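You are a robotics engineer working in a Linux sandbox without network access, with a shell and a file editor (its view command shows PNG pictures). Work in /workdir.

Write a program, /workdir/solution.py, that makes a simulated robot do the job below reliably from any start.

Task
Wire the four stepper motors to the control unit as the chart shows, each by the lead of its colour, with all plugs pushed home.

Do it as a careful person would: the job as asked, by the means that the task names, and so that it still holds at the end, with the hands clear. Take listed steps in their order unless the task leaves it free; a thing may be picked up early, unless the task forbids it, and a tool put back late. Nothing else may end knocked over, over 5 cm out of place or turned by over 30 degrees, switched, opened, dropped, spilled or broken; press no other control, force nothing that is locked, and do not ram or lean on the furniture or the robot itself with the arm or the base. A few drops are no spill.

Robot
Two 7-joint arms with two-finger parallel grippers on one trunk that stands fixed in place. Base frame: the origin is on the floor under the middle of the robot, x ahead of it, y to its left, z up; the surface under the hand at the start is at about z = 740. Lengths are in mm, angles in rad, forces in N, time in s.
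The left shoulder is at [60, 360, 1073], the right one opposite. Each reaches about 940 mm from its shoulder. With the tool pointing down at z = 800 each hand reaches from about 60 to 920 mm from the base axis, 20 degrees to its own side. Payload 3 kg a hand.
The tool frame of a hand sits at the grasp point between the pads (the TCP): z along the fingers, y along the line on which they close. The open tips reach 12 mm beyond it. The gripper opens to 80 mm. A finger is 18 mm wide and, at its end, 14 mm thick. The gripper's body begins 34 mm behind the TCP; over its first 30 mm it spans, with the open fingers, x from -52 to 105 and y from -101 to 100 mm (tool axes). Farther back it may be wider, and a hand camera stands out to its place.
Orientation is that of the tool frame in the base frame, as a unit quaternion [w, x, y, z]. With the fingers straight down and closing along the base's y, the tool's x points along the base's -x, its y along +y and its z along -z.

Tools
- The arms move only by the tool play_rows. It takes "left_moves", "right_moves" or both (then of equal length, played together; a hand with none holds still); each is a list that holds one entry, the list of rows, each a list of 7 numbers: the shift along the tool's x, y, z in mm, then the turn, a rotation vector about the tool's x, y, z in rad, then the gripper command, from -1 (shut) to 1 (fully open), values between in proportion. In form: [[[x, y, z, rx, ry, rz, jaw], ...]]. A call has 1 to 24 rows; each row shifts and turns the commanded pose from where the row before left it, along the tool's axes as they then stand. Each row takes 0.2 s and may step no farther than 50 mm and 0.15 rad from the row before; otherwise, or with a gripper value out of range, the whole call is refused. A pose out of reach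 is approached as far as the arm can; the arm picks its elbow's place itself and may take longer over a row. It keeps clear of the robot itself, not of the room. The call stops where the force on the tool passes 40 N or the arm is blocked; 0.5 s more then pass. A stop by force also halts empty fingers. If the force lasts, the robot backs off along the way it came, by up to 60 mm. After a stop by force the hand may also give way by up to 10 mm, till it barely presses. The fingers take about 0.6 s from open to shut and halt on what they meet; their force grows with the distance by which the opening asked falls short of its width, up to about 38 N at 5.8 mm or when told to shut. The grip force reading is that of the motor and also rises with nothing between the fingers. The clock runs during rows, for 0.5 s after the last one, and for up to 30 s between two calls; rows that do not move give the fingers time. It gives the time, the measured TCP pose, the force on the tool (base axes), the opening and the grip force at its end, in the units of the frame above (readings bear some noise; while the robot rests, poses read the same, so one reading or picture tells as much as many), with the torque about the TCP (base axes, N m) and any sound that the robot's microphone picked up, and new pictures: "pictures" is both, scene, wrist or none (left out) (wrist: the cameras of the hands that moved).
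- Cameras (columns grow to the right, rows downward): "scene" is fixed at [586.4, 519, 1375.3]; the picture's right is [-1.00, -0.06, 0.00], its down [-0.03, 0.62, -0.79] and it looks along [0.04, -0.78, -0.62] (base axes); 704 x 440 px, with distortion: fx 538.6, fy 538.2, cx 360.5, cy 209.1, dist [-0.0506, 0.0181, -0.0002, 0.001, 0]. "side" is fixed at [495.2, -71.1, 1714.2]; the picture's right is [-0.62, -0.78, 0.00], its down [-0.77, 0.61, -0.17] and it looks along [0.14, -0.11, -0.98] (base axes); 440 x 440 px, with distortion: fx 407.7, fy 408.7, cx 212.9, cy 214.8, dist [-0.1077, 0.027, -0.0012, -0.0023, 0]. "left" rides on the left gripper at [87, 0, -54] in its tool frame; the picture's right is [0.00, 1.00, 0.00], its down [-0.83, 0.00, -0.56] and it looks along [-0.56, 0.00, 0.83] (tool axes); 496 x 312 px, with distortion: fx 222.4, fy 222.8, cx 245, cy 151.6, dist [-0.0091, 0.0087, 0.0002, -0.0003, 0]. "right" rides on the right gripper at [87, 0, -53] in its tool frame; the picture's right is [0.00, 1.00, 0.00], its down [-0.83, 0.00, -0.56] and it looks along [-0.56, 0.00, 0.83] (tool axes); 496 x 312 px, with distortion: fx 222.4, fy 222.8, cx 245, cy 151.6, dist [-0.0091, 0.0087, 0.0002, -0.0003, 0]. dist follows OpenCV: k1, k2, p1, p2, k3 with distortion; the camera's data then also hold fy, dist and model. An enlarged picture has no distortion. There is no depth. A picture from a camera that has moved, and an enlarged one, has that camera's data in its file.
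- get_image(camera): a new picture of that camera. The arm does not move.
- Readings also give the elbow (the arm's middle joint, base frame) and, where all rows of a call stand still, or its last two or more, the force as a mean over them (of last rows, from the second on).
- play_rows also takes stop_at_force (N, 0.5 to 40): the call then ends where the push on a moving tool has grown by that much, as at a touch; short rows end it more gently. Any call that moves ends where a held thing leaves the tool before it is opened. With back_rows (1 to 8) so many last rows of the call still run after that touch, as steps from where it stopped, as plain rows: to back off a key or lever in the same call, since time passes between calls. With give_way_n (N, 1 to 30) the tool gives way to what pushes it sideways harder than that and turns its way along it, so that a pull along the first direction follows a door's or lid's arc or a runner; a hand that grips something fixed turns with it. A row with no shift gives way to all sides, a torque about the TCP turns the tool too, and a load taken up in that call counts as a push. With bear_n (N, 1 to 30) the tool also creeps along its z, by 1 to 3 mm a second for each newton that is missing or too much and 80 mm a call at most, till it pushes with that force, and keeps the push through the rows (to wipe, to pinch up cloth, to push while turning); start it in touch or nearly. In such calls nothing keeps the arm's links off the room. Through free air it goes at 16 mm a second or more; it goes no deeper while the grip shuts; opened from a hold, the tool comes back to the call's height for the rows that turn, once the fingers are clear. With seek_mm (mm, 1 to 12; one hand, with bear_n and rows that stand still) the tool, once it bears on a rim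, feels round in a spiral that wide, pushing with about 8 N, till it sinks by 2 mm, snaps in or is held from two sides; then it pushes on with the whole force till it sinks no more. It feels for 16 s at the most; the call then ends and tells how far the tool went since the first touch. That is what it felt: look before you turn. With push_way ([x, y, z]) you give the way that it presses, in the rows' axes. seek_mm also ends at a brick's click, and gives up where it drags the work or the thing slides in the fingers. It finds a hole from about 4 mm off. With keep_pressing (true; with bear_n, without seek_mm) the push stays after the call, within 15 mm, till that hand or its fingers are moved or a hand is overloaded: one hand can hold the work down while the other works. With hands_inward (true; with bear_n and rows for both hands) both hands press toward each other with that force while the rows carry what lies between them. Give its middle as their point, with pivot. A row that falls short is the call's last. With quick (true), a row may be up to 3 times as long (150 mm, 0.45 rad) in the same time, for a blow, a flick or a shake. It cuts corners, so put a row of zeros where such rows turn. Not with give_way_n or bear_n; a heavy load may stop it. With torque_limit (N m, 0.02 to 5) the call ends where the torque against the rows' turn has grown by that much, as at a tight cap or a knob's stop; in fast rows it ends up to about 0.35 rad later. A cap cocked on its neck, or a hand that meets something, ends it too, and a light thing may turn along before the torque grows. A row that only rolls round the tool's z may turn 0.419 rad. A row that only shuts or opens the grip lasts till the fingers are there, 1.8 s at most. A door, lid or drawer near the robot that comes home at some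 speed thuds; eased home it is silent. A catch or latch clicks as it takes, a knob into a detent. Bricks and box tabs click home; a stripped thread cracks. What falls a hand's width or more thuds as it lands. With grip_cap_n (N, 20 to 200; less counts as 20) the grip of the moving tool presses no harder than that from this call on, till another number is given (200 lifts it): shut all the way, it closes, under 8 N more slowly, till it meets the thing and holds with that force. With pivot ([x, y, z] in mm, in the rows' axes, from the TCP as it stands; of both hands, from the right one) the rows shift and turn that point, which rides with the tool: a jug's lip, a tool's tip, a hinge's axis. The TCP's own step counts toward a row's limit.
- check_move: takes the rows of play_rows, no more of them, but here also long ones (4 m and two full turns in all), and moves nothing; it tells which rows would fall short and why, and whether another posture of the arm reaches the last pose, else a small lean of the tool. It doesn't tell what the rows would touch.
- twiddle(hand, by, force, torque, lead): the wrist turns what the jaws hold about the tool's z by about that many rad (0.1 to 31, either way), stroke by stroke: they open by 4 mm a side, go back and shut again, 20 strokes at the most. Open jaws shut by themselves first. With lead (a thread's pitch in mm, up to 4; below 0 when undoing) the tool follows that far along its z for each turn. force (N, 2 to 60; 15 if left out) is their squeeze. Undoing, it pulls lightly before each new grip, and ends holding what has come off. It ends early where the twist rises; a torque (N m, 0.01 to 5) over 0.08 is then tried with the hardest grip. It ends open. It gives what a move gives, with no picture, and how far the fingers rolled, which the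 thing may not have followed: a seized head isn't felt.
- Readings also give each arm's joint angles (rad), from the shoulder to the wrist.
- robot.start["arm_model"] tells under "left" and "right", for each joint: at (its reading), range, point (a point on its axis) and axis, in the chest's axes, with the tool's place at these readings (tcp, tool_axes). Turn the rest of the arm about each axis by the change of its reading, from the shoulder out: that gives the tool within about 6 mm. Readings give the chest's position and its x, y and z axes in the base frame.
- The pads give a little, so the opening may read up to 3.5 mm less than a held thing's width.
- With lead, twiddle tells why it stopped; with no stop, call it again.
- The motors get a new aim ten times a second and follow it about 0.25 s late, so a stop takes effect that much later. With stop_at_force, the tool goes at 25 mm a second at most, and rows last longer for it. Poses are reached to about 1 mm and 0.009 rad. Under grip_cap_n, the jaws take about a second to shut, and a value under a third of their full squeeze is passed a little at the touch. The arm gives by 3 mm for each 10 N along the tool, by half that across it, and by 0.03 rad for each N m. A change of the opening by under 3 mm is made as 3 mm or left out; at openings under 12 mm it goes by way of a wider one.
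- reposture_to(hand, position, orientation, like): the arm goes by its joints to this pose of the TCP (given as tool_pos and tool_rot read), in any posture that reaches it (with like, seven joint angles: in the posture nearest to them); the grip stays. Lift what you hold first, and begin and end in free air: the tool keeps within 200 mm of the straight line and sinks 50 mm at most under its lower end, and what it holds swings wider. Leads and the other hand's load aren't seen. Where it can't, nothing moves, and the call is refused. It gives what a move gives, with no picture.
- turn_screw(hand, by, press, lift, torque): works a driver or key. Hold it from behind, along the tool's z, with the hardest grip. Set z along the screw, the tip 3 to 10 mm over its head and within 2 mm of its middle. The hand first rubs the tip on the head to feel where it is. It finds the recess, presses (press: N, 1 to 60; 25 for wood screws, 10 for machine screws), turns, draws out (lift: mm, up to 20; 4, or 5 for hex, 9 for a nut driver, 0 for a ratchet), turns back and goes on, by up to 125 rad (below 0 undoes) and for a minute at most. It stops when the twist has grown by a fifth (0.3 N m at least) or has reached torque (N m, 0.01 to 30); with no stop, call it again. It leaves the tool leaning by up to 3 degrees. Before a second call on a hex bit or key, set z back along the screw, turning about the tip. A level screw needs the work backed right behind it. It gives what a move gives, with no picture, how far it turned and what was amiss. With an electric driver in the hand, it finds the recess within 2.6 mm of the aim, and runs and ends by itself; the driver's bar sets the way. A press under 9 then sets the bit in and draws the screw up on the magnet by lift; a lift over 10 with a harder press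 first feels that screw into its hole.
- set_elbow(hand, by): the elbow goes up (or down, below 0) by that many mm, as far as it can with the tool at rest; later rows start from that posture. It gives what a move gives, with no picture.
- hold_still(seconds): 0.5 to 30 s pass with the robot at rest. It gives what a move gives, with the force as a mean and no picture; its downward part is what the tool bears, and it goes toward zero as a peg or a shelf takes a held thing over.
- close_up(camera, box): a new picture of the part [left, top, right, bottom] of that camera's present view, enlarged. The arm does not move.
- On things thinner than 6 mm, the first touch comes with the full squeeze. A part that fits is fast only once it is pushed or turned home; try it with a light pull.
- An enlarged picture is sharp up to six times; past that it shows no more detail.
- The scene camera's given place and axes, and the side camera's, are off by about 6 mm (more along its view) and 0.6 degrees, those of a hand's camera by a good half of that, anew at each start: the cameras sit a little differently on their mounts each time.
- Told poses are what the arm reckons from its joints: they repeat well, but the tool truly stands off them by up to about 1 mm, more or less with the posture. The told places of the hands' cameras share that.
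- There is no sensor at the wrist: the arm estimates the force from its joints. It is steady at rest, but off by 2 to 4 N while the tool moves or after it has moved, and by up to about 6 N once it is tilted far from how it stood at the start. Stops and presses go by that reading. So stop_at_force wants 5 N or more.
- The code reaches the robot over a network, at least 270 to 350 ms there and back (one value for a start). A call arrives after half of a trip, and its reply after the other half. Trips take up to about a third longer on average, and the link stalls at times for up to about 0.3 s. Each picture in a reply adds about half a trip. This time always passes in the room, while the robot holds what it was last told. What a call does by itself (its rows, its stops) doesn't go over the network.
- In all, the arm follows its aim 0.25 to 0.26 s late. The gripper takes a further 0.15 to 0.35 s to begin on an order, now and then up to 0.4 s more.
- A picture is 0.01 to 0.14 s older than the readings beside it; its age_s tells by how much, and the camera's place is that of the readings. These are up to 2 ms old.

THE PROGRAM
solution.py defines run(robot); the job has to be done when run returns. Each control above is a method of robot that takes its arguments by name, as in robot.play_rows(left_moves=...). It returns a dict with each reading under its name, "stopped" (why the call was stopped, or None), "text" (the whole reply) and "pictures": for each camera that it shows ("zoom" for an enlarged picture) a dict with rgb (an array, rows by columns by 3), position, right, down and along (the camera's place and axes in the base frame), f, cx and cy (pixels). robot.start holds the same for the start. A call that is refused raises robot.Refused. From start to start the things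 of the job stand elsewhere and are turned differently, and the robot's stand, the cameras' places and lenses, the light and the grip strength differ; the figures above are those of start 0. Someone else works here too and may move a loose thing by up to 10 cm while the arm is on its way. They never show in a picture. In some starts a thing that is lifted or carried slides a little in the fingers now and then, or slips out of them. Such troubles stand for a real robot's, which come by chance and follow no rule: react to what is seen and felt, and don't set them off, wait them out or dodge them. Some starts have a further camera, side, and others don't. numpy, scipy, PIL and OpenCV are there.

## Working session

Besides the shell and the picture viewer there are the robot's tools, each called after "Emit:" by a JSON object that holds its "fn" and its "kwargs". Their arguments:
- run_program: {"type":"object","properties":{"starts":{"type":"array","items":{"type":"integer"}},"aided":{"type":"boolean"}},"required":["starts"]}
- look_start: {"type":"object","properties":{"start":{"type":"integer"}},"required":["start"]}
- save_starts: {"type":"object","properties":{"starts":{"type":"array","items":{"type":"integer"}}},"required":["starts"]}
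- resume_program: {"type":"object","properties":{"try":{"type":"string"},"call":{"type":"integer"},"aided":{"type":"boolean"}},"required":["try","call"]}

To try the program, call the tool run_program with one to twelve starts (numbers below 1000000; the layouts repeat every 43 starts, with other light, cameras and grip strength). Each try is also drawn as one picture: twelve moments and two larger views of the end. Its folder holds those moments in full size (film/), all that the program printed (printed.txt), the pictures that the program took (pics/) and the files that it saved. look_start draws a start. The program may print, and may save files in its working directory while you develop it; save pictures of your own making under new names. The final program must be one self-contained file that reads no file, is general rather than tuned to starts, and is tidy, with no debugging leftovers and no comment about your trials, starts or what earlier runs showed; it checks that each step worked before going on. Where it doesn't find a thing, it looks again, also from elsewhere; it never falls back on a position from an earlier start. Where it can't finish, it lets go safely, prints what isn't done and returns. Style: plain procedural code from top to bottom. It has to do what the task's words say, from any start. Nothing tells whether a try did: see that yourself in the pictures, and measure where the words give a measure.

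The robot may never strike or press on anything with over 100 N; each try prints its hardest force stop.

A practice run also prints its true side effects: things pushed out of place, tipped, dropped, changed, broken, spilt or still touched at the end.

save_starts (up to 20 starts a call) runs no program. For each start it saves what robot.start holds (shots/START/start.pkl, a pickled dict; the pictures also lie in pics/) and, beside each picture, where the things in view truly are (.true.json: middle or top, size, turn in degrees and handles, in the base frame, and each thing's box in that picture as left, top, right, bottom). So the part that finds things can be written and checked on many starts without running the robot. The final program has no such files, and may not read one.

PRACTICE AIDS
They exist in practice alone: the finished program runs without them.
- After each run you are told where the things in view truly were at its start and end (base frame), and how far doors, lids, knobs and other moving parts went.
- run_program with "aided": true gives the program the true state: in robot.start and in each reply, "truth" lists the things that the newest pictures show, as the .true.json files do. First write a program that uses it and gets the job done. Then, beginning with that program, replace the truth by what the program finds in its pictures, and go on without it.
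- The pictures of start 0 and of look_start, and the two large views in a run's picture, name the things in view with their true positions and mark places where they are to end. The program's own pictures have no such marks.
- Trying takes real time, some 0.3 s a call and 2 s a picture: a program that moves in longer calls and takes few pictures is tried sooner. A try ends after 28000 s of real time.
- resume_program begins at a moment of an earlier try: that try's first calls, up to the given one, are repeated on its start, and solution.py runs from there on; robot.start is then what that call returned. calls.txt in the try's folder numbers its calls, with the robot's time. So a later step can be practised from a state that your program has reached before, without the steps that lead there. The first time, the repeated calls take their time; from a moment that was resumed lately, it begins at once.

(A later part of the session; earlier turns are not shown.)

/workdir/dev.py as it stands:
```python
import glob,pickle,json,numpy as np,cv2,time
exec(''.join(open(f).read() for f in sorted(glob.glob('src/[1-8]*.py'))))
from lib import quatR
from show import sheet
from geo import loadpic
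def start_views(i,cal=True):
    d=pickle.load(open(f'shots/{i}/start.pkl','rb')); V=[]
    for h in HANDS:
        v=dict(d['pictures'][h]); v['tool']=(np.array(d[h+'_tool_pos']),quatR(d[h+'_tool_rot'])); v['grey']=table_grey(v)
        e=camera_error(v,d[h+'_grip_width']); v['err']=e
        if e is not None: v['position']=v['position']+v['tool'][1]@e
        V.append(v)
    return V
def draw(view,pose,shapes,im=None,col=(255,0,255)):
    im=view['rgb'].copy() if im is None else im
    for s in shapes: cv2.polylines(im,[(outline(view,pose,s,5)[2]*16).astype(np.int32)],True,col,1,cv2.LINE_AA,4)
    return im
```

Emit:
{"fn": "run_program", "kwargs": {"starts": [629,630,631,632,633,634,635,636,637,638,639,640]}}

```text
start 629: the program ran to its end; ended at 673 s after 368 calls; force stops 1, the hardest at 47 N; side effects: none; picture: runs/057_start629/film.png
truly, at the start (base frame, mm): red lead middle [605.0, 220.0, 742.0]; red plug middle [618.0, 103.0, 746.0], turned -162.0 degrees; red plug middle [662.0, 117.0, 746.0], turned -163.0 degrees; green lead middle [743.0, -218.0, 742.0]; green plug middle [697.0, -109.0, 746.0], turned 12.0 degrees; green plug middle [742.0, -100.0, 746.0], turned 12.0 degrees; blue lead middle [669.0, 122.0, 743.0]; blue plug middle [683.0, 5.0, 746.0], turned -161.0 degrees; blue plug middle [727.0, 20.0, 746.0], turned -161.0 degrees; yellow lead middle [563.0, -158.0, 742.0]; yellow plug middle [586.0, -42.0, 746.0], turned -22.0 degrees; yellow plug middle [629.0, -59.0, 746.0], turned -23.0 degrees; levelling nut middle [641.0, 298.0, 747.0], turned 0.0 degrees; levelling nut middle [641.0, 373.0, 747.0], turned 0.0 degrees; levelling nut middle [713.0, 310.0, 747.0], turned 0.0 degrees; levelling nut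 middle [713.0, 385.0, 747.0], turned 0.0 degrees
truly, at the end (base frame, mm): red lead middle [660.0, 84.0, 759.0]; red plug middle [772.0, 36.0, 780.0], turned -90.0 degrees; red plug middle [772.0, 120.0, 780.0], turned -90.0 degrees; green lead middle [675.0, -128.0, 762.0]; green plug middle [772.0, -8.0, 780.0], turned -89.0 degrees; green plug middle [772.0, -250.0, 780.0], turned -90.0 degrees; blue lead middle [675.0, 69.0, 761.0]; blue plug middle [772.0, -52.0, 780.0], turned -91.0 degrees; blue plug middle [772.0, 190.0, 780.0], turned -90.0 degrees; yellow lead middle [659.0, -144.0, 759.0]; yellow plug middle [772.0, -96.0, 780.0], turned -90.0 degrees; yellow plug middle [772.0, -180.0, 780.0], turned -90.0 degrees; levelling nut middle [641.0, 373.0, 747.0], turned 0.0 degrees; levelling nut middle [641.0, 298.0, 747.0], turned 0.0 degrees; levelling nut middle [713.0, 385.0, 747.0], turned 0.0 degrees; levelling nut middle [713.0, 310.0, 747.0], turned 0.0 degrees
All four motors are wired, with all plugs pushed home.

start 630: the program ran to its end; ended at 764 s after 391 calls; force stops 0; side effects: none; picture: runs/057_start630/film.png
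truly, at the start (base frame, mm): red lead middle [568.0, 101.0, 742.0]; red plug middle [590.0, -15.0, 746.0], turned -158.0 degrees; red plug middle [633.0, 3.0, 746.0], turned -158.0 degrees; green lead middle [686.0, -168.0, 744.0]; green plug middle [692.0, -53.0, 746.0], turned -13.0 degrees; green plug middle [734.0, -58.0, 746.0], turned -15.0 degrees; blue lead middle [732.0, 143.0, 742.0]; blue plug middle [695.0, 31.0, 746.0], turned 173.0 degrees; blue plug middle [740.0, 25.0, 746.0], turned 173.0 degrees; yellow lead middle [616.0, -214.0, 743.0]; yellow plug middle [576.0, -101.0, 746.0], turned 10.0 degrees; yellow plug middle [616.0, -99.0, 747.0], turned 10.0 degrees; levelling nut middle [641.0, 298.0, 747.0], turned 0.0 degrees; levelling nut middle [713.0, 310.0, 747.0], turned 0.0 degrees; levelling nut middle [641.0, 373.0, 747.0], turned 0.0 degrees; levelling nut middle [713.0, 385.0, 747.0], turned 0.0 degrees
truly, at the end (base frame, mm): red lead middle [659.0, 83.0, 759.0]; red plug middle [772.0, 36.0, 780.0], turned -90.0 degrees; red plug middle [772.0, 120.0, 780.0], turned -90.0 degrees; green lead middle [674.0, -132.0, 761.0]; green plug middle [772.0, -8.0, 780.0], turned -89.0 degrees; green plug middle [772.0, -250.0, 780.0], turned -90.0 degrees; blue lead middle [674.0, 69.0, 765.0]; blue plug middle [772.0, -52.0, 780.0], turned -91.0 degrees; blue plug middle [772.0, 190.0, 780.0], turned -90.0 degrees; yellow lead middle [660.0, -145.0, 759.0]; yellow plug middle [772.0, -96.0, 780.0], turned -90.0 degrees; yellow plug middle [772.0, -180.0, 780.0], turned -90.0 degrees; levelling nut middle [641.0, 373.0, 747.0], turned 0.0 degrees; levelling nut middle [641.0, 298.0, 747.0], turned 0.0 degrees; levelling nut middle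 [713.0, 385.0, 747.0], turned 0.0 degrees; levelling nut middle [713.0, 310.0, 747.0], turned 0.0 degrees
All four motors are wired, with all plugs pushed home.

start 631: the program ran to its end; ended at 764 s after 393 calls; force stops 0; side effects: none; picture: runs/057_start631/film.png
truly, at the start (base frame, mm): red lead middle [630.0, 212.0, 742.0]; red plug middle [614.0, 95.0, 746.0], turned -177.0 degrees; red plug middle [660.0, 98.0, 746.0], turned -177.0 degrees; green lead middle [697.0, -178.0, 744.0]; green plug middle [716.0, -56.0, 746.0], turned -17.0 degrees; green plug middle [753.0, -83.0, 746.0], turned -12.0 degrees; blue lead middle [752.0, 195.0, 742.0]; blue plug middle [704.0, 92.0, 746.0], turned 159.0 degrees; blue plug middle [747.0, 75.0, 746.0], turned 159.0 degrees; yellow lead middle [624.0, -225.0, 744.0]; yellow plug middle [591.0, -109.0, 746.0], turned 8.0 degrees; yellow plug middle [637.0, -110.0, 746.0], turned 6.0 degrees; levelling nut middle [642.0, 303.0, 747.0], turned 5.0 degrees; levelling nut middle [713.0, 310.0, 747.0], turned 0.0 degrees; levelling nut middle [641.0, 373.0, 747.0], turned 0.0 degrees; levelling nut middle [713.0, 385.0, 747.0], turned 0.0 degrees
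truly, at the end (base frame, mm): red lead middle [660.0, 91.0, 760.0]; red plug middle [772.0, 36.0, 780.0], turned -90.0 degrees; red plug middle [772.0, 120.0, 780.0], turned -90.0 degrees; green lead middle [677.0, -136.0, 760.0]; green plug middle [772.0, -8.0, 780.0], turned -89.0 degrees; green plug middle [772.0, -250.0, 780.0], turned -91.0 degrees; blue lead middle [674.0, 65.0, 766.0]; blue plug middle [772.0, -52.0, 780.0], turned -90.0 degrees; blue plug middle [772.0, 190.0, 780.0], turned -89.0 degrees; yellow lead middle [659.0, -140.0, 761.0]; yellow plug middle [772.0, -96.0, 780.0], turned -91.0 degrees; yellow plug middle [772.0, -180.0, 780.0], turned -90.0 degrees; levelling nut middle [641.0, 373.0, 747.0], turned 0.0 degrees; levelling nut middle [642.0, 304.0, 747.0], turned 4.0 degrees; levelling nut middle [713.0, 385.0, 747.0], turned 0.0 degrees; levelling nut middle [713.0, 310.0, 747.0], turned 0.0 degrees
All four motors are wired, with all plugs pushed home.

start 632: the program ran to its end; ended at 717 s after 391 calls; force stops 0; side effects: none; picture: runs/057_start632/film.png
truly, at the start (base frame, mm): red lead middle [604.0, 213.0, 742.0]; red plug middle [590.0, 95.0, 746.0], turned -175.0 degrees; red plug middle [636.0, 99.0, 746.0], turned -175.0 degrees; green lead middle [701.0, -164.0, 742.0]; green plug middle [693.0, -46.0, 746.0], turned -7.0 degrees; green plug middle [739.0, -52.0, 746.0], turned -7.0 degrees; blue lead middle [651.0, 160.0, 744.0]; blue plug middle [693.0, 48.0, 746.0], turned -143.0 degrees; blue plug middle [730.0, 76.0, 746.0], turned -143.0 degrees; yellow lead middle [564.0, -233.0, 742.0]; yellow plug middle [591.0, -118.0, 746.0], turned -25.0 degrees; yellow plug middle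 [633.0, -137.0, 746.0], turned -25.0 degrees; levelling nut middle [641.0, 298.0, 747.0], turned 0.0 degrees; levelling nut middle [713.0, 310.0, 747.0], turned 0.0 degrees; levelling nut middle [641.0, 373.0, 747.0], turned 0.0 degrees; levelling nut middle [713.0, 385.0, 747.0], turned 0.0 degrees
truly, at the end (base frame, mm): red lead middle [659.0, 77.0, 761.0]; red plug middle [772.0, 36.0, 780.0], turned -90.0 degrees; red plug middle [772.0, 120.0, 780.0], turned -90.0 degrees; green lead middle [673.0, -129.0, 764.0]; green plug middle [772.0, -8.0, 780.0], turned -88.0 degrees; green plug middle [772.0, -250.0, 780.0], turned -91.0 degrees; blue lead middle [675.0, 72.0, 761.0]; blue plug middle [772.0, -52.0, 780.0], turned -91.0 degrees; blue plug middle [772.0, 190.0, 780.0], turned -90.0 degrees; yellow lead middle [659.0, -144.0, 759.0]; yellow plug middle [772.0, -96.0, 780.0], turned -90.0 degrees; yellow plug middle [772.0, -180.0, 780.0], turned -89.0 degrees; levelling nut middle [641.0, 373.0, 747.0], turned 0.0 degrees; levelling nut middle [641.0, 298.0, 747.0], turned 0.0 degrees; levelling nut middle [713.0, 385.0, 747.0], turned 0.0 degrees; levelling nut middle [713.0, 310.0, 747.0], turned 0.0 degrees
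All four motors are wired, with all plugs pushed home.

start 633: the program ran to its end; ended at 659 s after 341 calls; force stops 0; side effects: none; picture: runs/057_start633/film.png
truly, at the start (base frame, mm): red lead middle [565.0, 129.0, 742.0]; red plug middle [597.0, 16.0, 746.0], turned -153.0 degrees; red plug middle [638.0, 36.0, 746.0], turned -153.0 degrees; green lead middle [673.0, -214.0, 743.0]; green plug middle [701.0, -100.0, 746.0], turned -22.0 degrees; green plug middle [744.0, -119.0, 746.0], turned -25.0 degrees; blue lead middle [695.0, 121.0, 742.0]; blue plug middle [680.0, 4.0, 746.0], turned -176.0 degrees; blue plug middle [726.0, 8.0, 746.0], turned -176.0 degrees; yellow lead middle [607.0, -197.0, 743.0]; yellow plug middle [585.0, -79.0, 746.0], turned 1.0 degrees; yellow plug middle [631.0, -84.0, 746.0], turned -1.0 degrees; levelling nut middle [641.0, 298.0, 747.0], turned 0.0 degrees; levelling nut middle [713.0, 310.0, 747.0], turned 0.0 degrees; levelling nut middle [641.0, 373.0, 747.0], turned 0.0 degrees; linear bearing middle [789.0, 315.0, 751.0], turned -90.0 degrees
truly, at the end (base frame, mm): red lead middle [659.0, 84.0, 759.0]; red plug middle [772.0, 36.0, 780.0], turned -90.0 degrees; red plug middle [772.0, 120.0, 780.0], turned -90.0 degrees; green lead middle [674.0, -129.0, 763.0]; green plug middle [772.0, -8.0, 780.0], turned -89.0 degrees; green plug middle [772.0, -250.0, 780.0], turned -90.0 degrees; blue lead middle [674.0, 69.0, 764.0]; blue plug middle [772.0, -52.0, 780.0], turned -91.0 degrees; blue plug middle [772.0, 190.0, 780.0], turned -90.0 degrees; yellow lead middle [660.0, -144.0, 759.0]; yellow plug middle [772.0, -96.0, 780.0], turned -90.0 degrees; yellow plug middle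 [772.0, -180.0, 780.0], turned -90.0 degrees; levelling nut middle [641.0, 373.0, 747.0], turned 0.0 degrees; levelling nut middle [641.0, 298.0, 747.0], turned 0.0 degrees; levelling nut middle [713.0, 385.0, 747.0], turned 0.0 degrees; levelling nut middle [713.0, 310.0, 747.0], turned 0.0 degrees
All four motors are wired, with all plugs pushed home.

start 634: the program ran to its end; ended at 809 s after 410 calls; force stops 0; side effects: none; picture: runs/057_start634/film.png
truly, at the start (base frame, mm): red lead middle [626.0, 135.0, 742.0]; red plug middle [581.0, 25.0, 746.0], turned 169.0 degrees; red plug middle [627.0, 17.0, 746.0], turned 169.0 degrees; green lead middle [710.0, -308.0, 742.0]; green plug middle [697.0, -190.0, 746.0], turned -5.0 degrees; green plug middle [742.0, -194.0, 746.0], turned -5.0 degrees; blue lead middle [742.0, 127.0, 742.0]; blue plug middle [707.0, 16.0, 746.0], turned 170.0 degrees; blue plug middle [752.0, 8.0, 746.0], turned 170.0 degrees; yellow lead middle [590.0, -234.0, 742.0]; yellow plug middle [579.0, -116.0, 746.0], turned -6.0 degrees; yellow plug middle [624.0, -121.0, 746.0], turned -6.0 degrees; levelling nut middle [641.0, 248.0, 747.0], turned 0.0 degrees; levelling nut middle [713.0, 260.0, 747.0], turned 0.0 degrees; linear bearing middle [789.0, 265.0, 751.0], turned -90.0 degrees; levelling nut middle [641.0, 323.0, 747.0], turned 0.0 degrees
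truly, at the end (base frame, mm): red lead middle [659.0, 34.0, 759.0]; red plug middle [772.0, -14.0, 780.0], turned -90.0 degrees; red plug middle [772.0, 70.0, 780.0], turned -90.0 degrees; green lead middle [674.0, -178.0, 764.0]; green plug middle [772.0, -58.0, 780.0], turned -89.0 degrees; green plug middle [772.0, -300.0, 780.0], turned -92.0 degrees; blue lead middle [674.0, 17.0, 763.0]; blue plug middle [772.0, -102.0, 780.0], turned -91.0 degrees; blue plug middle [771.0, 140.0, 781.0], turned -89.0 degrees; yellow lead middle [659.0, -195.0, 759.0]; yellow plug middle [772.0, -146.0, 780.0], turned -90.0 degrees; yellow plug middle [772.0, -230.0, 780.0], turned -90.0 degrees; levelling nut middle [641.0, 323.0, 747.0], turned 0.0 degrees; levelling nut middle [641.0, 248.0, 747.0], turned 0.0 degrees; levelling nut middle [713.0, 335.0, 747.0], turned 0.0 degrees; levelling nut middle [713.0, 260.0, 747.0], turned 0.0 degrees
All four motors are wired, with all plugs pushed home.

start 635: the program ran to its end; ended at 785 s after 399 calls; force stops 0; side effects: none; picture: runs/057_start635/film.png
truly, at the start (base frame, mm): red lead middle [667.0, 186.0, 744.0]; red plug middle [601.0, 84.0, 746.0], turned 153.0 degrees; red plug middle [634.0, 80.0, 747.0], turned 151.0 degrees; green lead middle [706.0, -225.0, 742.0]; green plug middle [690.0, -108.0, 746.0], turned -3.0 degrees; green plug middle [736.0, -111.0, 746.0], turned -4.0 degrees; blue lead middle [697.0, 142.0, 742.0]; blue plug middle [690.0, 24.0, 746.0], turned -174.0 degrees; blue plug middle [735.0, 30.0, 746.0], turned -173.0 degrees; yellow lead middle [634.0, -252.0, 742.0]; yellow plug middle [603.0, -138.0, 746.0], turned 4.0 degrees; yellow plug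 middle [649.0, -135.0, 746.0], turned 4.0 degrees; levelling nut middle [641.0, 298.0, 747.0], turned 0.0 degrees; levelling nut middle [713.0, 310.0, 747.0], turned 0.0 degrees; levelling nut middle [641.0, 373.0, 747.0], turned 0.0 degrees; linear bearing middle [789.0, 315.0, 751.0], turned -90.0 degrees
truly, at the end (base frame, mm): red lead middle [660.0, 85.0, 759.0]; red plug middle [772.0, 36.0, 780.0], turned -90.0 degrees; red plug middle [772.0, 120.0, 780.0], turned -90.0 degrees; green lead middle [674.0, -128.0, 764.0]; green plug middle [772.0, -8.0, 780.0], turned -89.0 degrees; green plug middle [772.0, -250.0, 780.0], turned -91.0 degrees; blue lead middle [675.0, 68.0, 763.0]; blue plug middle [772.0, -52.0, 780.0], turned -91.0 degrees; blue plug middle [772.0, 190.0, 780.0], turned -90.0 degrees; yellow lead middle [659.0, -145.0, 759.0]; yellow plug middle [772.0, -96.0, 780.0], turned -90.0 degrees; yellow plug middle [772.0, -180.0, 780.0], turned -90.0 degrees; levelling nut middle [641.0, 373.0, 747.0], turned 0.0 degrees; levelling nut middle [641.0, 298.0, 747.0], turned 0.0 degrees; levelling nut middle [713.0, 385.0, 747.0], turned 0.0 degrees; levelling nut middle [713.0, 310.0, 747.0], turned 0.0 degrees
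All four motors are wired, with all plugs pushed home.

start 636: the program ran to its end; ended at 885 s after 443 calls; force stops 0; side effects: none; picture: runs/057_start636/film.png
truly, at the start (base frame, mm): red lead middle [670.0, 197.0, 742.0]; red plug middle [622.0, 90.0, 746.0], turned 167.0 degrees; red plug middle [667.0, 80.0, 746.0], turned 167.0 degrees; green lead middle [726.0, -167.0, 742.0]; green plug middle [702.0, -52.0, 746.0], turned 0.0 degrees; green plug middle [748.0, -51.0, 746.0], turned 0.0 degrees; blue lead middle [740.0, 134.0, 742.0]; blue plug middle [710.0, 20.0, 746.0], turned 176.0 degrees; blue plug middle [756.0, 17.0, 746.0], turned 176.0 degrees; yellow lead middle [643.0, -221.0, 742.0]; yellow plug middle [581.0, -120.0, 746.0], turned 21.0 degrees; yellow plug middle [624.0, -104.0, 746.0], turned 21.0 degrees; levelling nut middle [641.0, 298.0, 747.0], turned 0.0 degrees; levelling nut middle [641.0, 373.0, 747.0], turned 0.0 degrees; levelling nut middle [713.0, 310.0, 747.0], turned 0.0 degrees; levelling nut middle [713.0, 385.0, 747.0], turned 0.0 degrees
truly, at the end (base frame, mm): red lead middle [659.0, 85.0, 759.0]; red plug middle [772.0, 36.0, 780.0], turned -90.0 degrees; red plug middle [772.0, 120.0, 780.0], turned -90.0 degrees; green lead middle [674.0, -127.0, 761.0]; green plug middle [772.0, -8.0, 780.0], turned -89.0 degrees; green plug middle [772.0, -249.0, 780.0], turned -92.0 degrees; blue lead middle [674.0, 68.0, 765.0]; blue plug middle [772.0, -52.0, 780.0], turned -90.0 degrees; blue plug middle [771.0, 190.0, 780.0], turned -89.0 degrees; yellow lead middle [659.0, -144.0, 759.0]; yellow plug middle [772.0, -96.0, 780.0], turned -90.0 degrees; yellow plug middle [772.0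, -180.0, 780.0], turned -90.0 degrees; levelling nut middle [641.0, 373.0, 747.0], turned 0.0 degrees; levelling nut middle [641.0, 298.0, 747.0], turned 0.0 degrees; levelling nut middle [713.0, 385.0, 747.0], turned 0.0 degrees; levelling nut middle [713.0, 310.0, 747.0], turned 0.0 degrees
All four motors are wired, with all plugs pushed home.

start 637: the program ran to its end; ended at 680 s after 371 calls; force stops 0; side effects: none; picture: runs/057_start637/film.png
truly, at the start (base frame, mm): red lead middle [632.0, 167.0, 743.0]; red plug middle [613.0, 53.0, 746.0], turned -178.0 degrees; red plug middle [664.0, 55.0, 746.0], turned -174.0 degrees; green lead middle [709.0, -318.0, 743.0]; green plug middle [700.0, -203.0, 747.0], turned -7.0 degrees; green plug middle [742.0, -203.0, 746.0], turned -5.0 degrees; blue lead middle [663.0, 76.0, 742.0]; blue plug middle [682.0, -40.0, 746.0], turned -159.0 degrees; blue plug middle [725.0, -24.0, 746.0], turned -160.0 degrees; yellow lead middle [697.0, -228.0, 742.0]; yellow plug middle [672.0, -116.0, 746.0], turned -3.0 degrees; yellow plug middle [719.0, -109.0, 746.0], turned 2.0 degrees; levelling nut middle [641.0, 248.0, 747.0], turned 0.0 degrees; levelling nut middle [641.0, 323.0, 747.0], turned 0.0 degrees; levelling nut middle [713.0, 260.0, 747.0], turned 0.0 degrees; levelling nut middle [713.0, 335.0, 747.0], turned 0.0 degrees
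truly, at the end (base frame, mm): red lead middle [661.0, 35.0, 759.0]; red plug middle [772.0, -14.0, 780.0], turned -90.0 degrees; red plug middle [772.0, 70.0, 780.0], turned -90.0 degrees; green lead middle [674.0, -178.0, 762.0]; green plug middle [772.0, -58.0, 780.0], turned -89.0 degrees; green plug middle [772.0, -300.0, 780.0], turned -91.0 degrees; blue lead middle [675.0, 19.0, 761.0]; blue plug middle [772.0, -102.0, 780.0], turned -90.0 degrees; blue plug middle [772.0, 140.0, 780.0], turned -90.0 degrees; yellow lead middle [659.0, -194.0, 759.0]; yellow plug middle [772.0, -146.0, 780.0], turned -90.0 degrees; yellow plug middle [772.0, -230.0, 780.0], turned -90.0 degrees; levelling nut middle [641.0, 323.0, 747.0], turned 0.0 degrees; levelling nut middle [641.0, 248.0, 747.0], turned -1.0 degrees; levelling nut middle [713.0, 335.0, 747.0], turned 0.0 degrees; levelling nut middle [713.0, 260.0, 747.0], turned 0.0 degrees
All four motors are wired, with all plugs pushed home.

start 638: the program ran to its end; ended at 832 s after 425 calls; force stops 1, the hardest at 40 N; side effects: none; picture: runs/057_start638/film.png
truly, at the start (base frame, mm): red lead middle [681.0, 173.0, 742.0]; red plug middle [591.0, 96.0, 746.0], turned 142.0 degrees; red plug middle [628.0, 68.0, 746.0], turned 142.0 degrees; green lead middle [742.0, -191.0, 742.0]; green plug middle [713.0, -76.0, 746.0], turned 3.0 degrees; green plug middle [759.0, -74.0, 746.0], turned 3.0 degrees; blue lead middle [761.0, 185.0, 765.0]; blue plug middle [700.0, 91.0, 746.0], turned 160.0 degrees; blue plug middle [744.0, 76.0, 746.0], turned 160.0 degrees; yellow lead middle [651.0, -176.0, 742.0]; yellow plug middle [583.0, -80.0, 746.0], turned 24.0 degrees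; yellow plug middle [625.0, -61.0, 746.0], turned 24.0 degrees; levelling nut middle [641.0, 298.0, 747.0], turned 0.0 degrees; levelling nut middle [641.0, 373.0, 747.0], turned 0.0 degrees; levelling nut middle [713.0, 310.0, 747.0], turned 0.0 degrees; levelling nut middle [713.0, 385.0, 747.0], turned 0.0 degrees
truly, at the end (base frame, mm): red lead middle [660.0, 86.0, 765.0]; red plug middle [772.0, 36.0, 780.0], turned -90.0 degrees; red plug middle [772.0, 120.0, 780.0], turned -90.0 degrees; green lead middle [674.0, -128.0, 763.0]; green plug middle [772.0, -8.0, 780.0], turned -89.0 degrees; green plug middle [772.0, -250.0, 780.0], turned -91.0 degrees; blue lead middle [675.0, 70.0, 768.0]; blue plug middle [772.0, -52.0, 780.0], turned -90.0 degrees; blue plug middle [772.0, 190.0, 780.0], turned -90.0 degrees; yellow lead middle [659.0, -145.0, 759.0]; yellow plug middle [772.0, -96.0, 780.0], turned -90.0 degrees; yellow plug middle [772.0, -180.0, 780.0], turned -89.0 degrees; levelling nut middle [641.0, 373.0, 747.0], turned 0.0 degrees; levelling nut middle [641.0, 298.0, 747.0], turned 0.0 degrees; levelling nut middle [713.0, 385.0, 747.0], turned 0.0 degrees; levelling nut middle [713.0, 310.0, 747.0], turned 0.0 degrees
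All four motors are wired, with all plugs pushed home.

start 639: the program ran to its end; ended at 1626 s after 812 calls; force stops 0; side effects: none; picture: runs/057_start639/film.png
truly, at the start (base frame, mm): red lead middle [569.0, 15.0, 742.0]; red plug middle [600.0, -98.0, 746.0], turned -153.0 degrees; red plug middle [642.0, -78.0, 746.0], turned -153.0 degrees; green lead middle [708.0, -353.0, 742.0]; green plug middle [686.0, -236.0, 746.0], turned 0.0 degrees; green plug middle [732.0, -237.0, 746.0], turned 0.0 degrees; blue lead middle [749.0, -24.0, 742.0]; blue plug middle [696.0, -121.0, 746.0], turned 150.0 degrees; blue plug middle [736.0, -144.0, 746.0], turned 150.0 degrees; yellow lead middle [581.0, -362.0, 742.0]; yellow plug middle [602.0, -246.0, 746.0], turned -22.0 degrees; yellow plug middle [645.0, -263.0, 746.0], turned -22.0 degrees; levelling nut middle [641.0, 198.0, 747.0], turned 0.0 degrees; levelling nut middle [641.0, 273.0, 747.0], turned 0.0 degrees; levelling nut middle [713.0, 210.0, 747.0], turned 0.0 degrees; levelling nut middle [713.0, 285.0, 747.0], turned 0.0 degrees
truly, at the end (base frame, mm): red lead middle [659.0, -18.0, 760.0]; red plug middle [772.0, -64.0, 780.0], turned -90.0 degrees; red plug middle [772.0, 20.0, 780.0], turned -90.0 degrees; green lead middle [675.0, -229.0, 761.0]; green plug middle [772.0, -108.0, 780.0], turned -89.0 degrees; green plug middle [772.0, -350.0, 780.0], turned -90.0 degrees; blue lead middle [695.0, -30.0, 767.0]; blue plug middle [772.0, 90.0, 780.0], turned -89.0 degrees; blue plug middle [772.0, -152.0, 780.0], turned -90.0 degrees; yellow lead middle [659.0, -244.0, 759.0]; yellow plug middle [772.0, -196.0, 780.0], turned -90.0 degrees; yellow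 plug middle [772.0, -280.0, 780.0], turned -90.0 degrees; levelling nut middle [641.0, 273.0, 747.0], turned 0.0 degrees; levelling nut middle [713.0, 285.0, 747.0], turned 0.0 degrees; levelling nut middle [641.0, 198.0, 747.0], turned 0.0 degrees; heated bed middle [755.0, 450.0, 759.0], turned -90.0 degrees
All four motors are wired, with all plugs pushed home.

start 640: the program ran to its end; ended at 779 s after 411 calls; force stops 0; side effects: none; picture: runs/057_start640/film.png
truly, at the start (base frame, mm): red lead middle [549.0, 143.0, 741.0]; red plug middle [584.0, 30.0, 746.0], turned -151.0 degrees; red plug middle [624.0, 52.0, 746.0], turned -151.0 degrees; green lead middle [714.0, -233.0, 742.0]; green plug middle [686.0, -118.0, 746.0], turned 2.0 degrees; green plug middle [732.0, -116.0, 746.0], turned 2.0 degrees; blue lead middle [738.0, 115.0, 742.0]; blue plug middle [705.0, 2.0, 746.0], turned 175.0 degrees; blue plug middle [751.0, -2.0, 746.0], turned 175.0 degrees; yellow lead middle [583.0, -178.0, 742.0]; yellow plug middle [589.0, -60.0, 746.0], turned -14.0 degrees; yellow plug middle [634.0, -71.0, 746.0], turned -14.0 degrees; levelling nut middle [641.0, 298.0, 747.0], turned 0.0 degrees; levelling nut middle [641.0, 373.0, 747.0], turned 0.0 degrees; levelling nut middle [713.0, 310.0, 747.0], turned 0.0 degrees; levelling nut middle [713.0, 385.0, 747.0], turned 0.0 degrees
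truly, at the end (base frame, mm): red lead middle [660.0, 85.0, 759.0]; red plug middle [772.0, 36.0, 780.0], turned -90.0 degrees; red plug middle [772.0, 120.0, 780.0], turned -90.0 degrees; green lead middle [674.0, -128.0, 765.0]; green plug middle [772.0, -8.0, 780.0], turned -89.0 degrees; green plug middle [772.0, -250.0, 780.0], turned -91.0 degrees; blue lead middle [675.0, 69.0, 761.0]; blue plug middle [772.0, -52.0, 780.0], turned -91.0 degrees; blue plug middle [772.0, 190.0, 780.0], turned -90.0 degrees; yellow lead middle [659.0, -144.0, 760.0]; yellow plug middle [772.0, -96.0, 780.0], turned -90.0 degrees; yellow plug middle [772.0, -180.0, 780.0], turned -89.0 degrees; levelling nut middle [641.0, 373.0, 747.0], turned 0.0 degrees; levelling nut middle [641.0, 298.0, 747.0], turned 0.0 degrees; levelling nut middle [713.0, 385.0, 747.0], turned 0.0 degrees; levelling nut middle [713.0, 310.0, 747.0], turned 0.0 degrees
All four motors are wired, with all plugs pushed home.
```

```bash
cd /workdir; OMP_NUM_THREADS=1 python3 tslip.py 057; md5sum solution.py; grep -h -v -E "play_rows$|get_image$|close_up$|set_elbow$" runs/057_start6{29,38}/calls.txt | head
```

```text
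629 P x3 P P P P x2 P P P
630 P P x2 P P P x2 P P x2 P
631 P x2 P x2 P P P P P x2 P
632 P P P P x2 P P x2 P x2 P
633 P P P P P P P x2 P
634 P P P P x1 x2 P x2 P x2 P P
635 P P P x2 P P x2 P P x2 P
636 P P x2 P x3 P x3 P x2 P P x2 P
637 P P P P P x2 P P x2 P
638 P P x2 P P P2 x2 P P x2 x2 P
639 P P x2 x2 x2 P x2 x2 x2 P x2 x2 P x2 x2 x2 x2 x2 x2 x2 x2 x2 x2 x2 x2 P P P
640 P P x1 x2 P P P P x2 x2 P P
11
b60aa4de61baa11248c2493d65d1b228  solution.py
```

View /workdir/tmp/a.png

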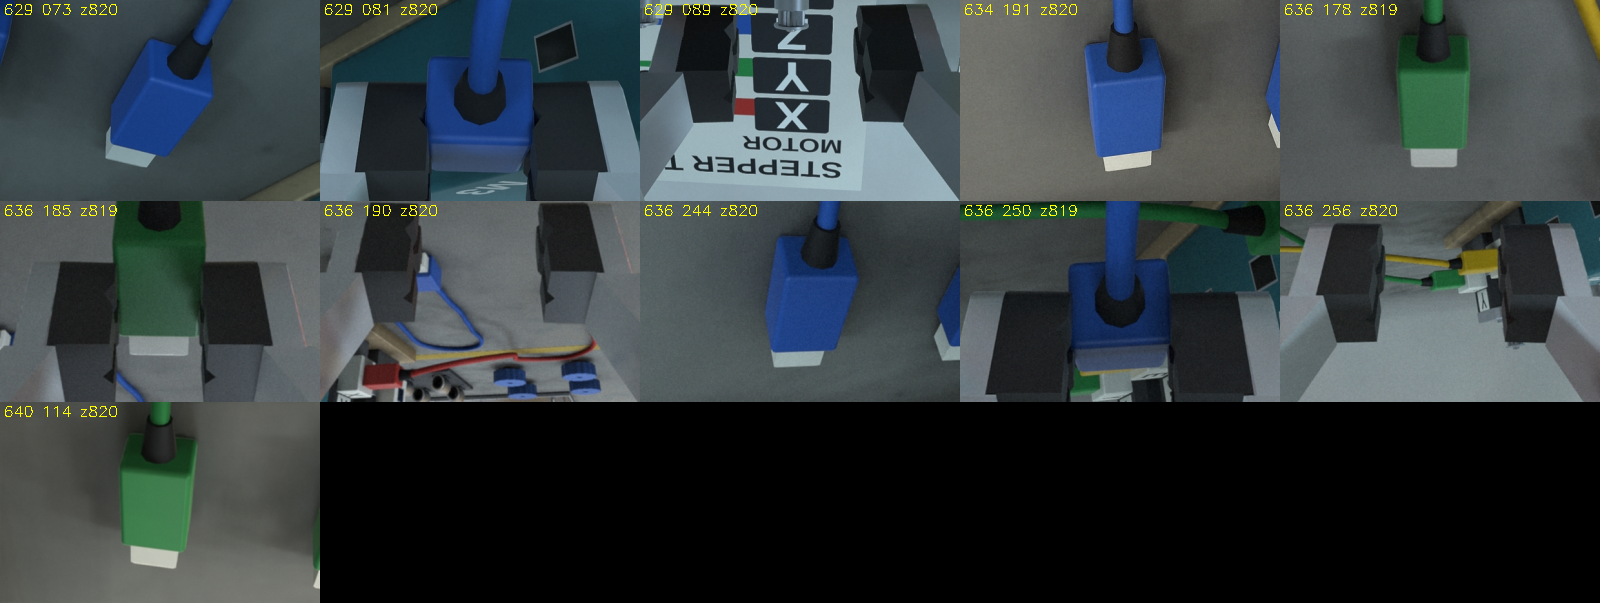

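View /workdir/runs/057_start639/film.png

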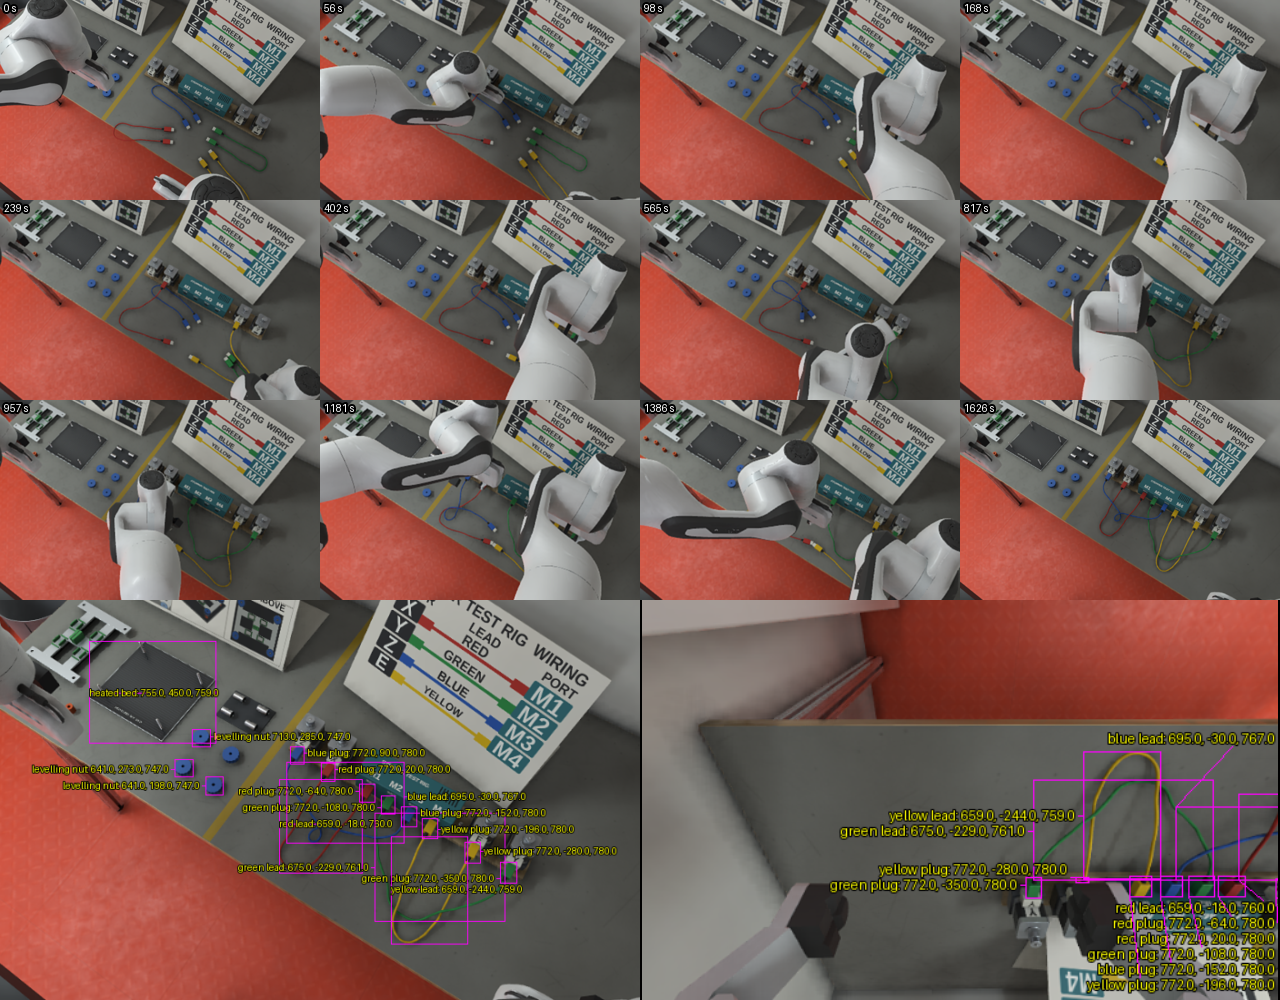

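```bash
cd /workdir && md5sum solution.py tmp/solution_v11_tidy.py && wc -l solution.py && python3 -c "import ast;ast.parse(open('solution.py').read());print('parses')" && grep -nE "open\(|truth|imwrite|pickle|\.save\(|np\.load" solution.py | head
```

```text
b60aa4de61baa11248c2493d65d1b228  solution.py
b60aa4de61baa11248c2493d65d1b228  tmp/solution_v11_tidy.py
1786 solution.py
parses
```

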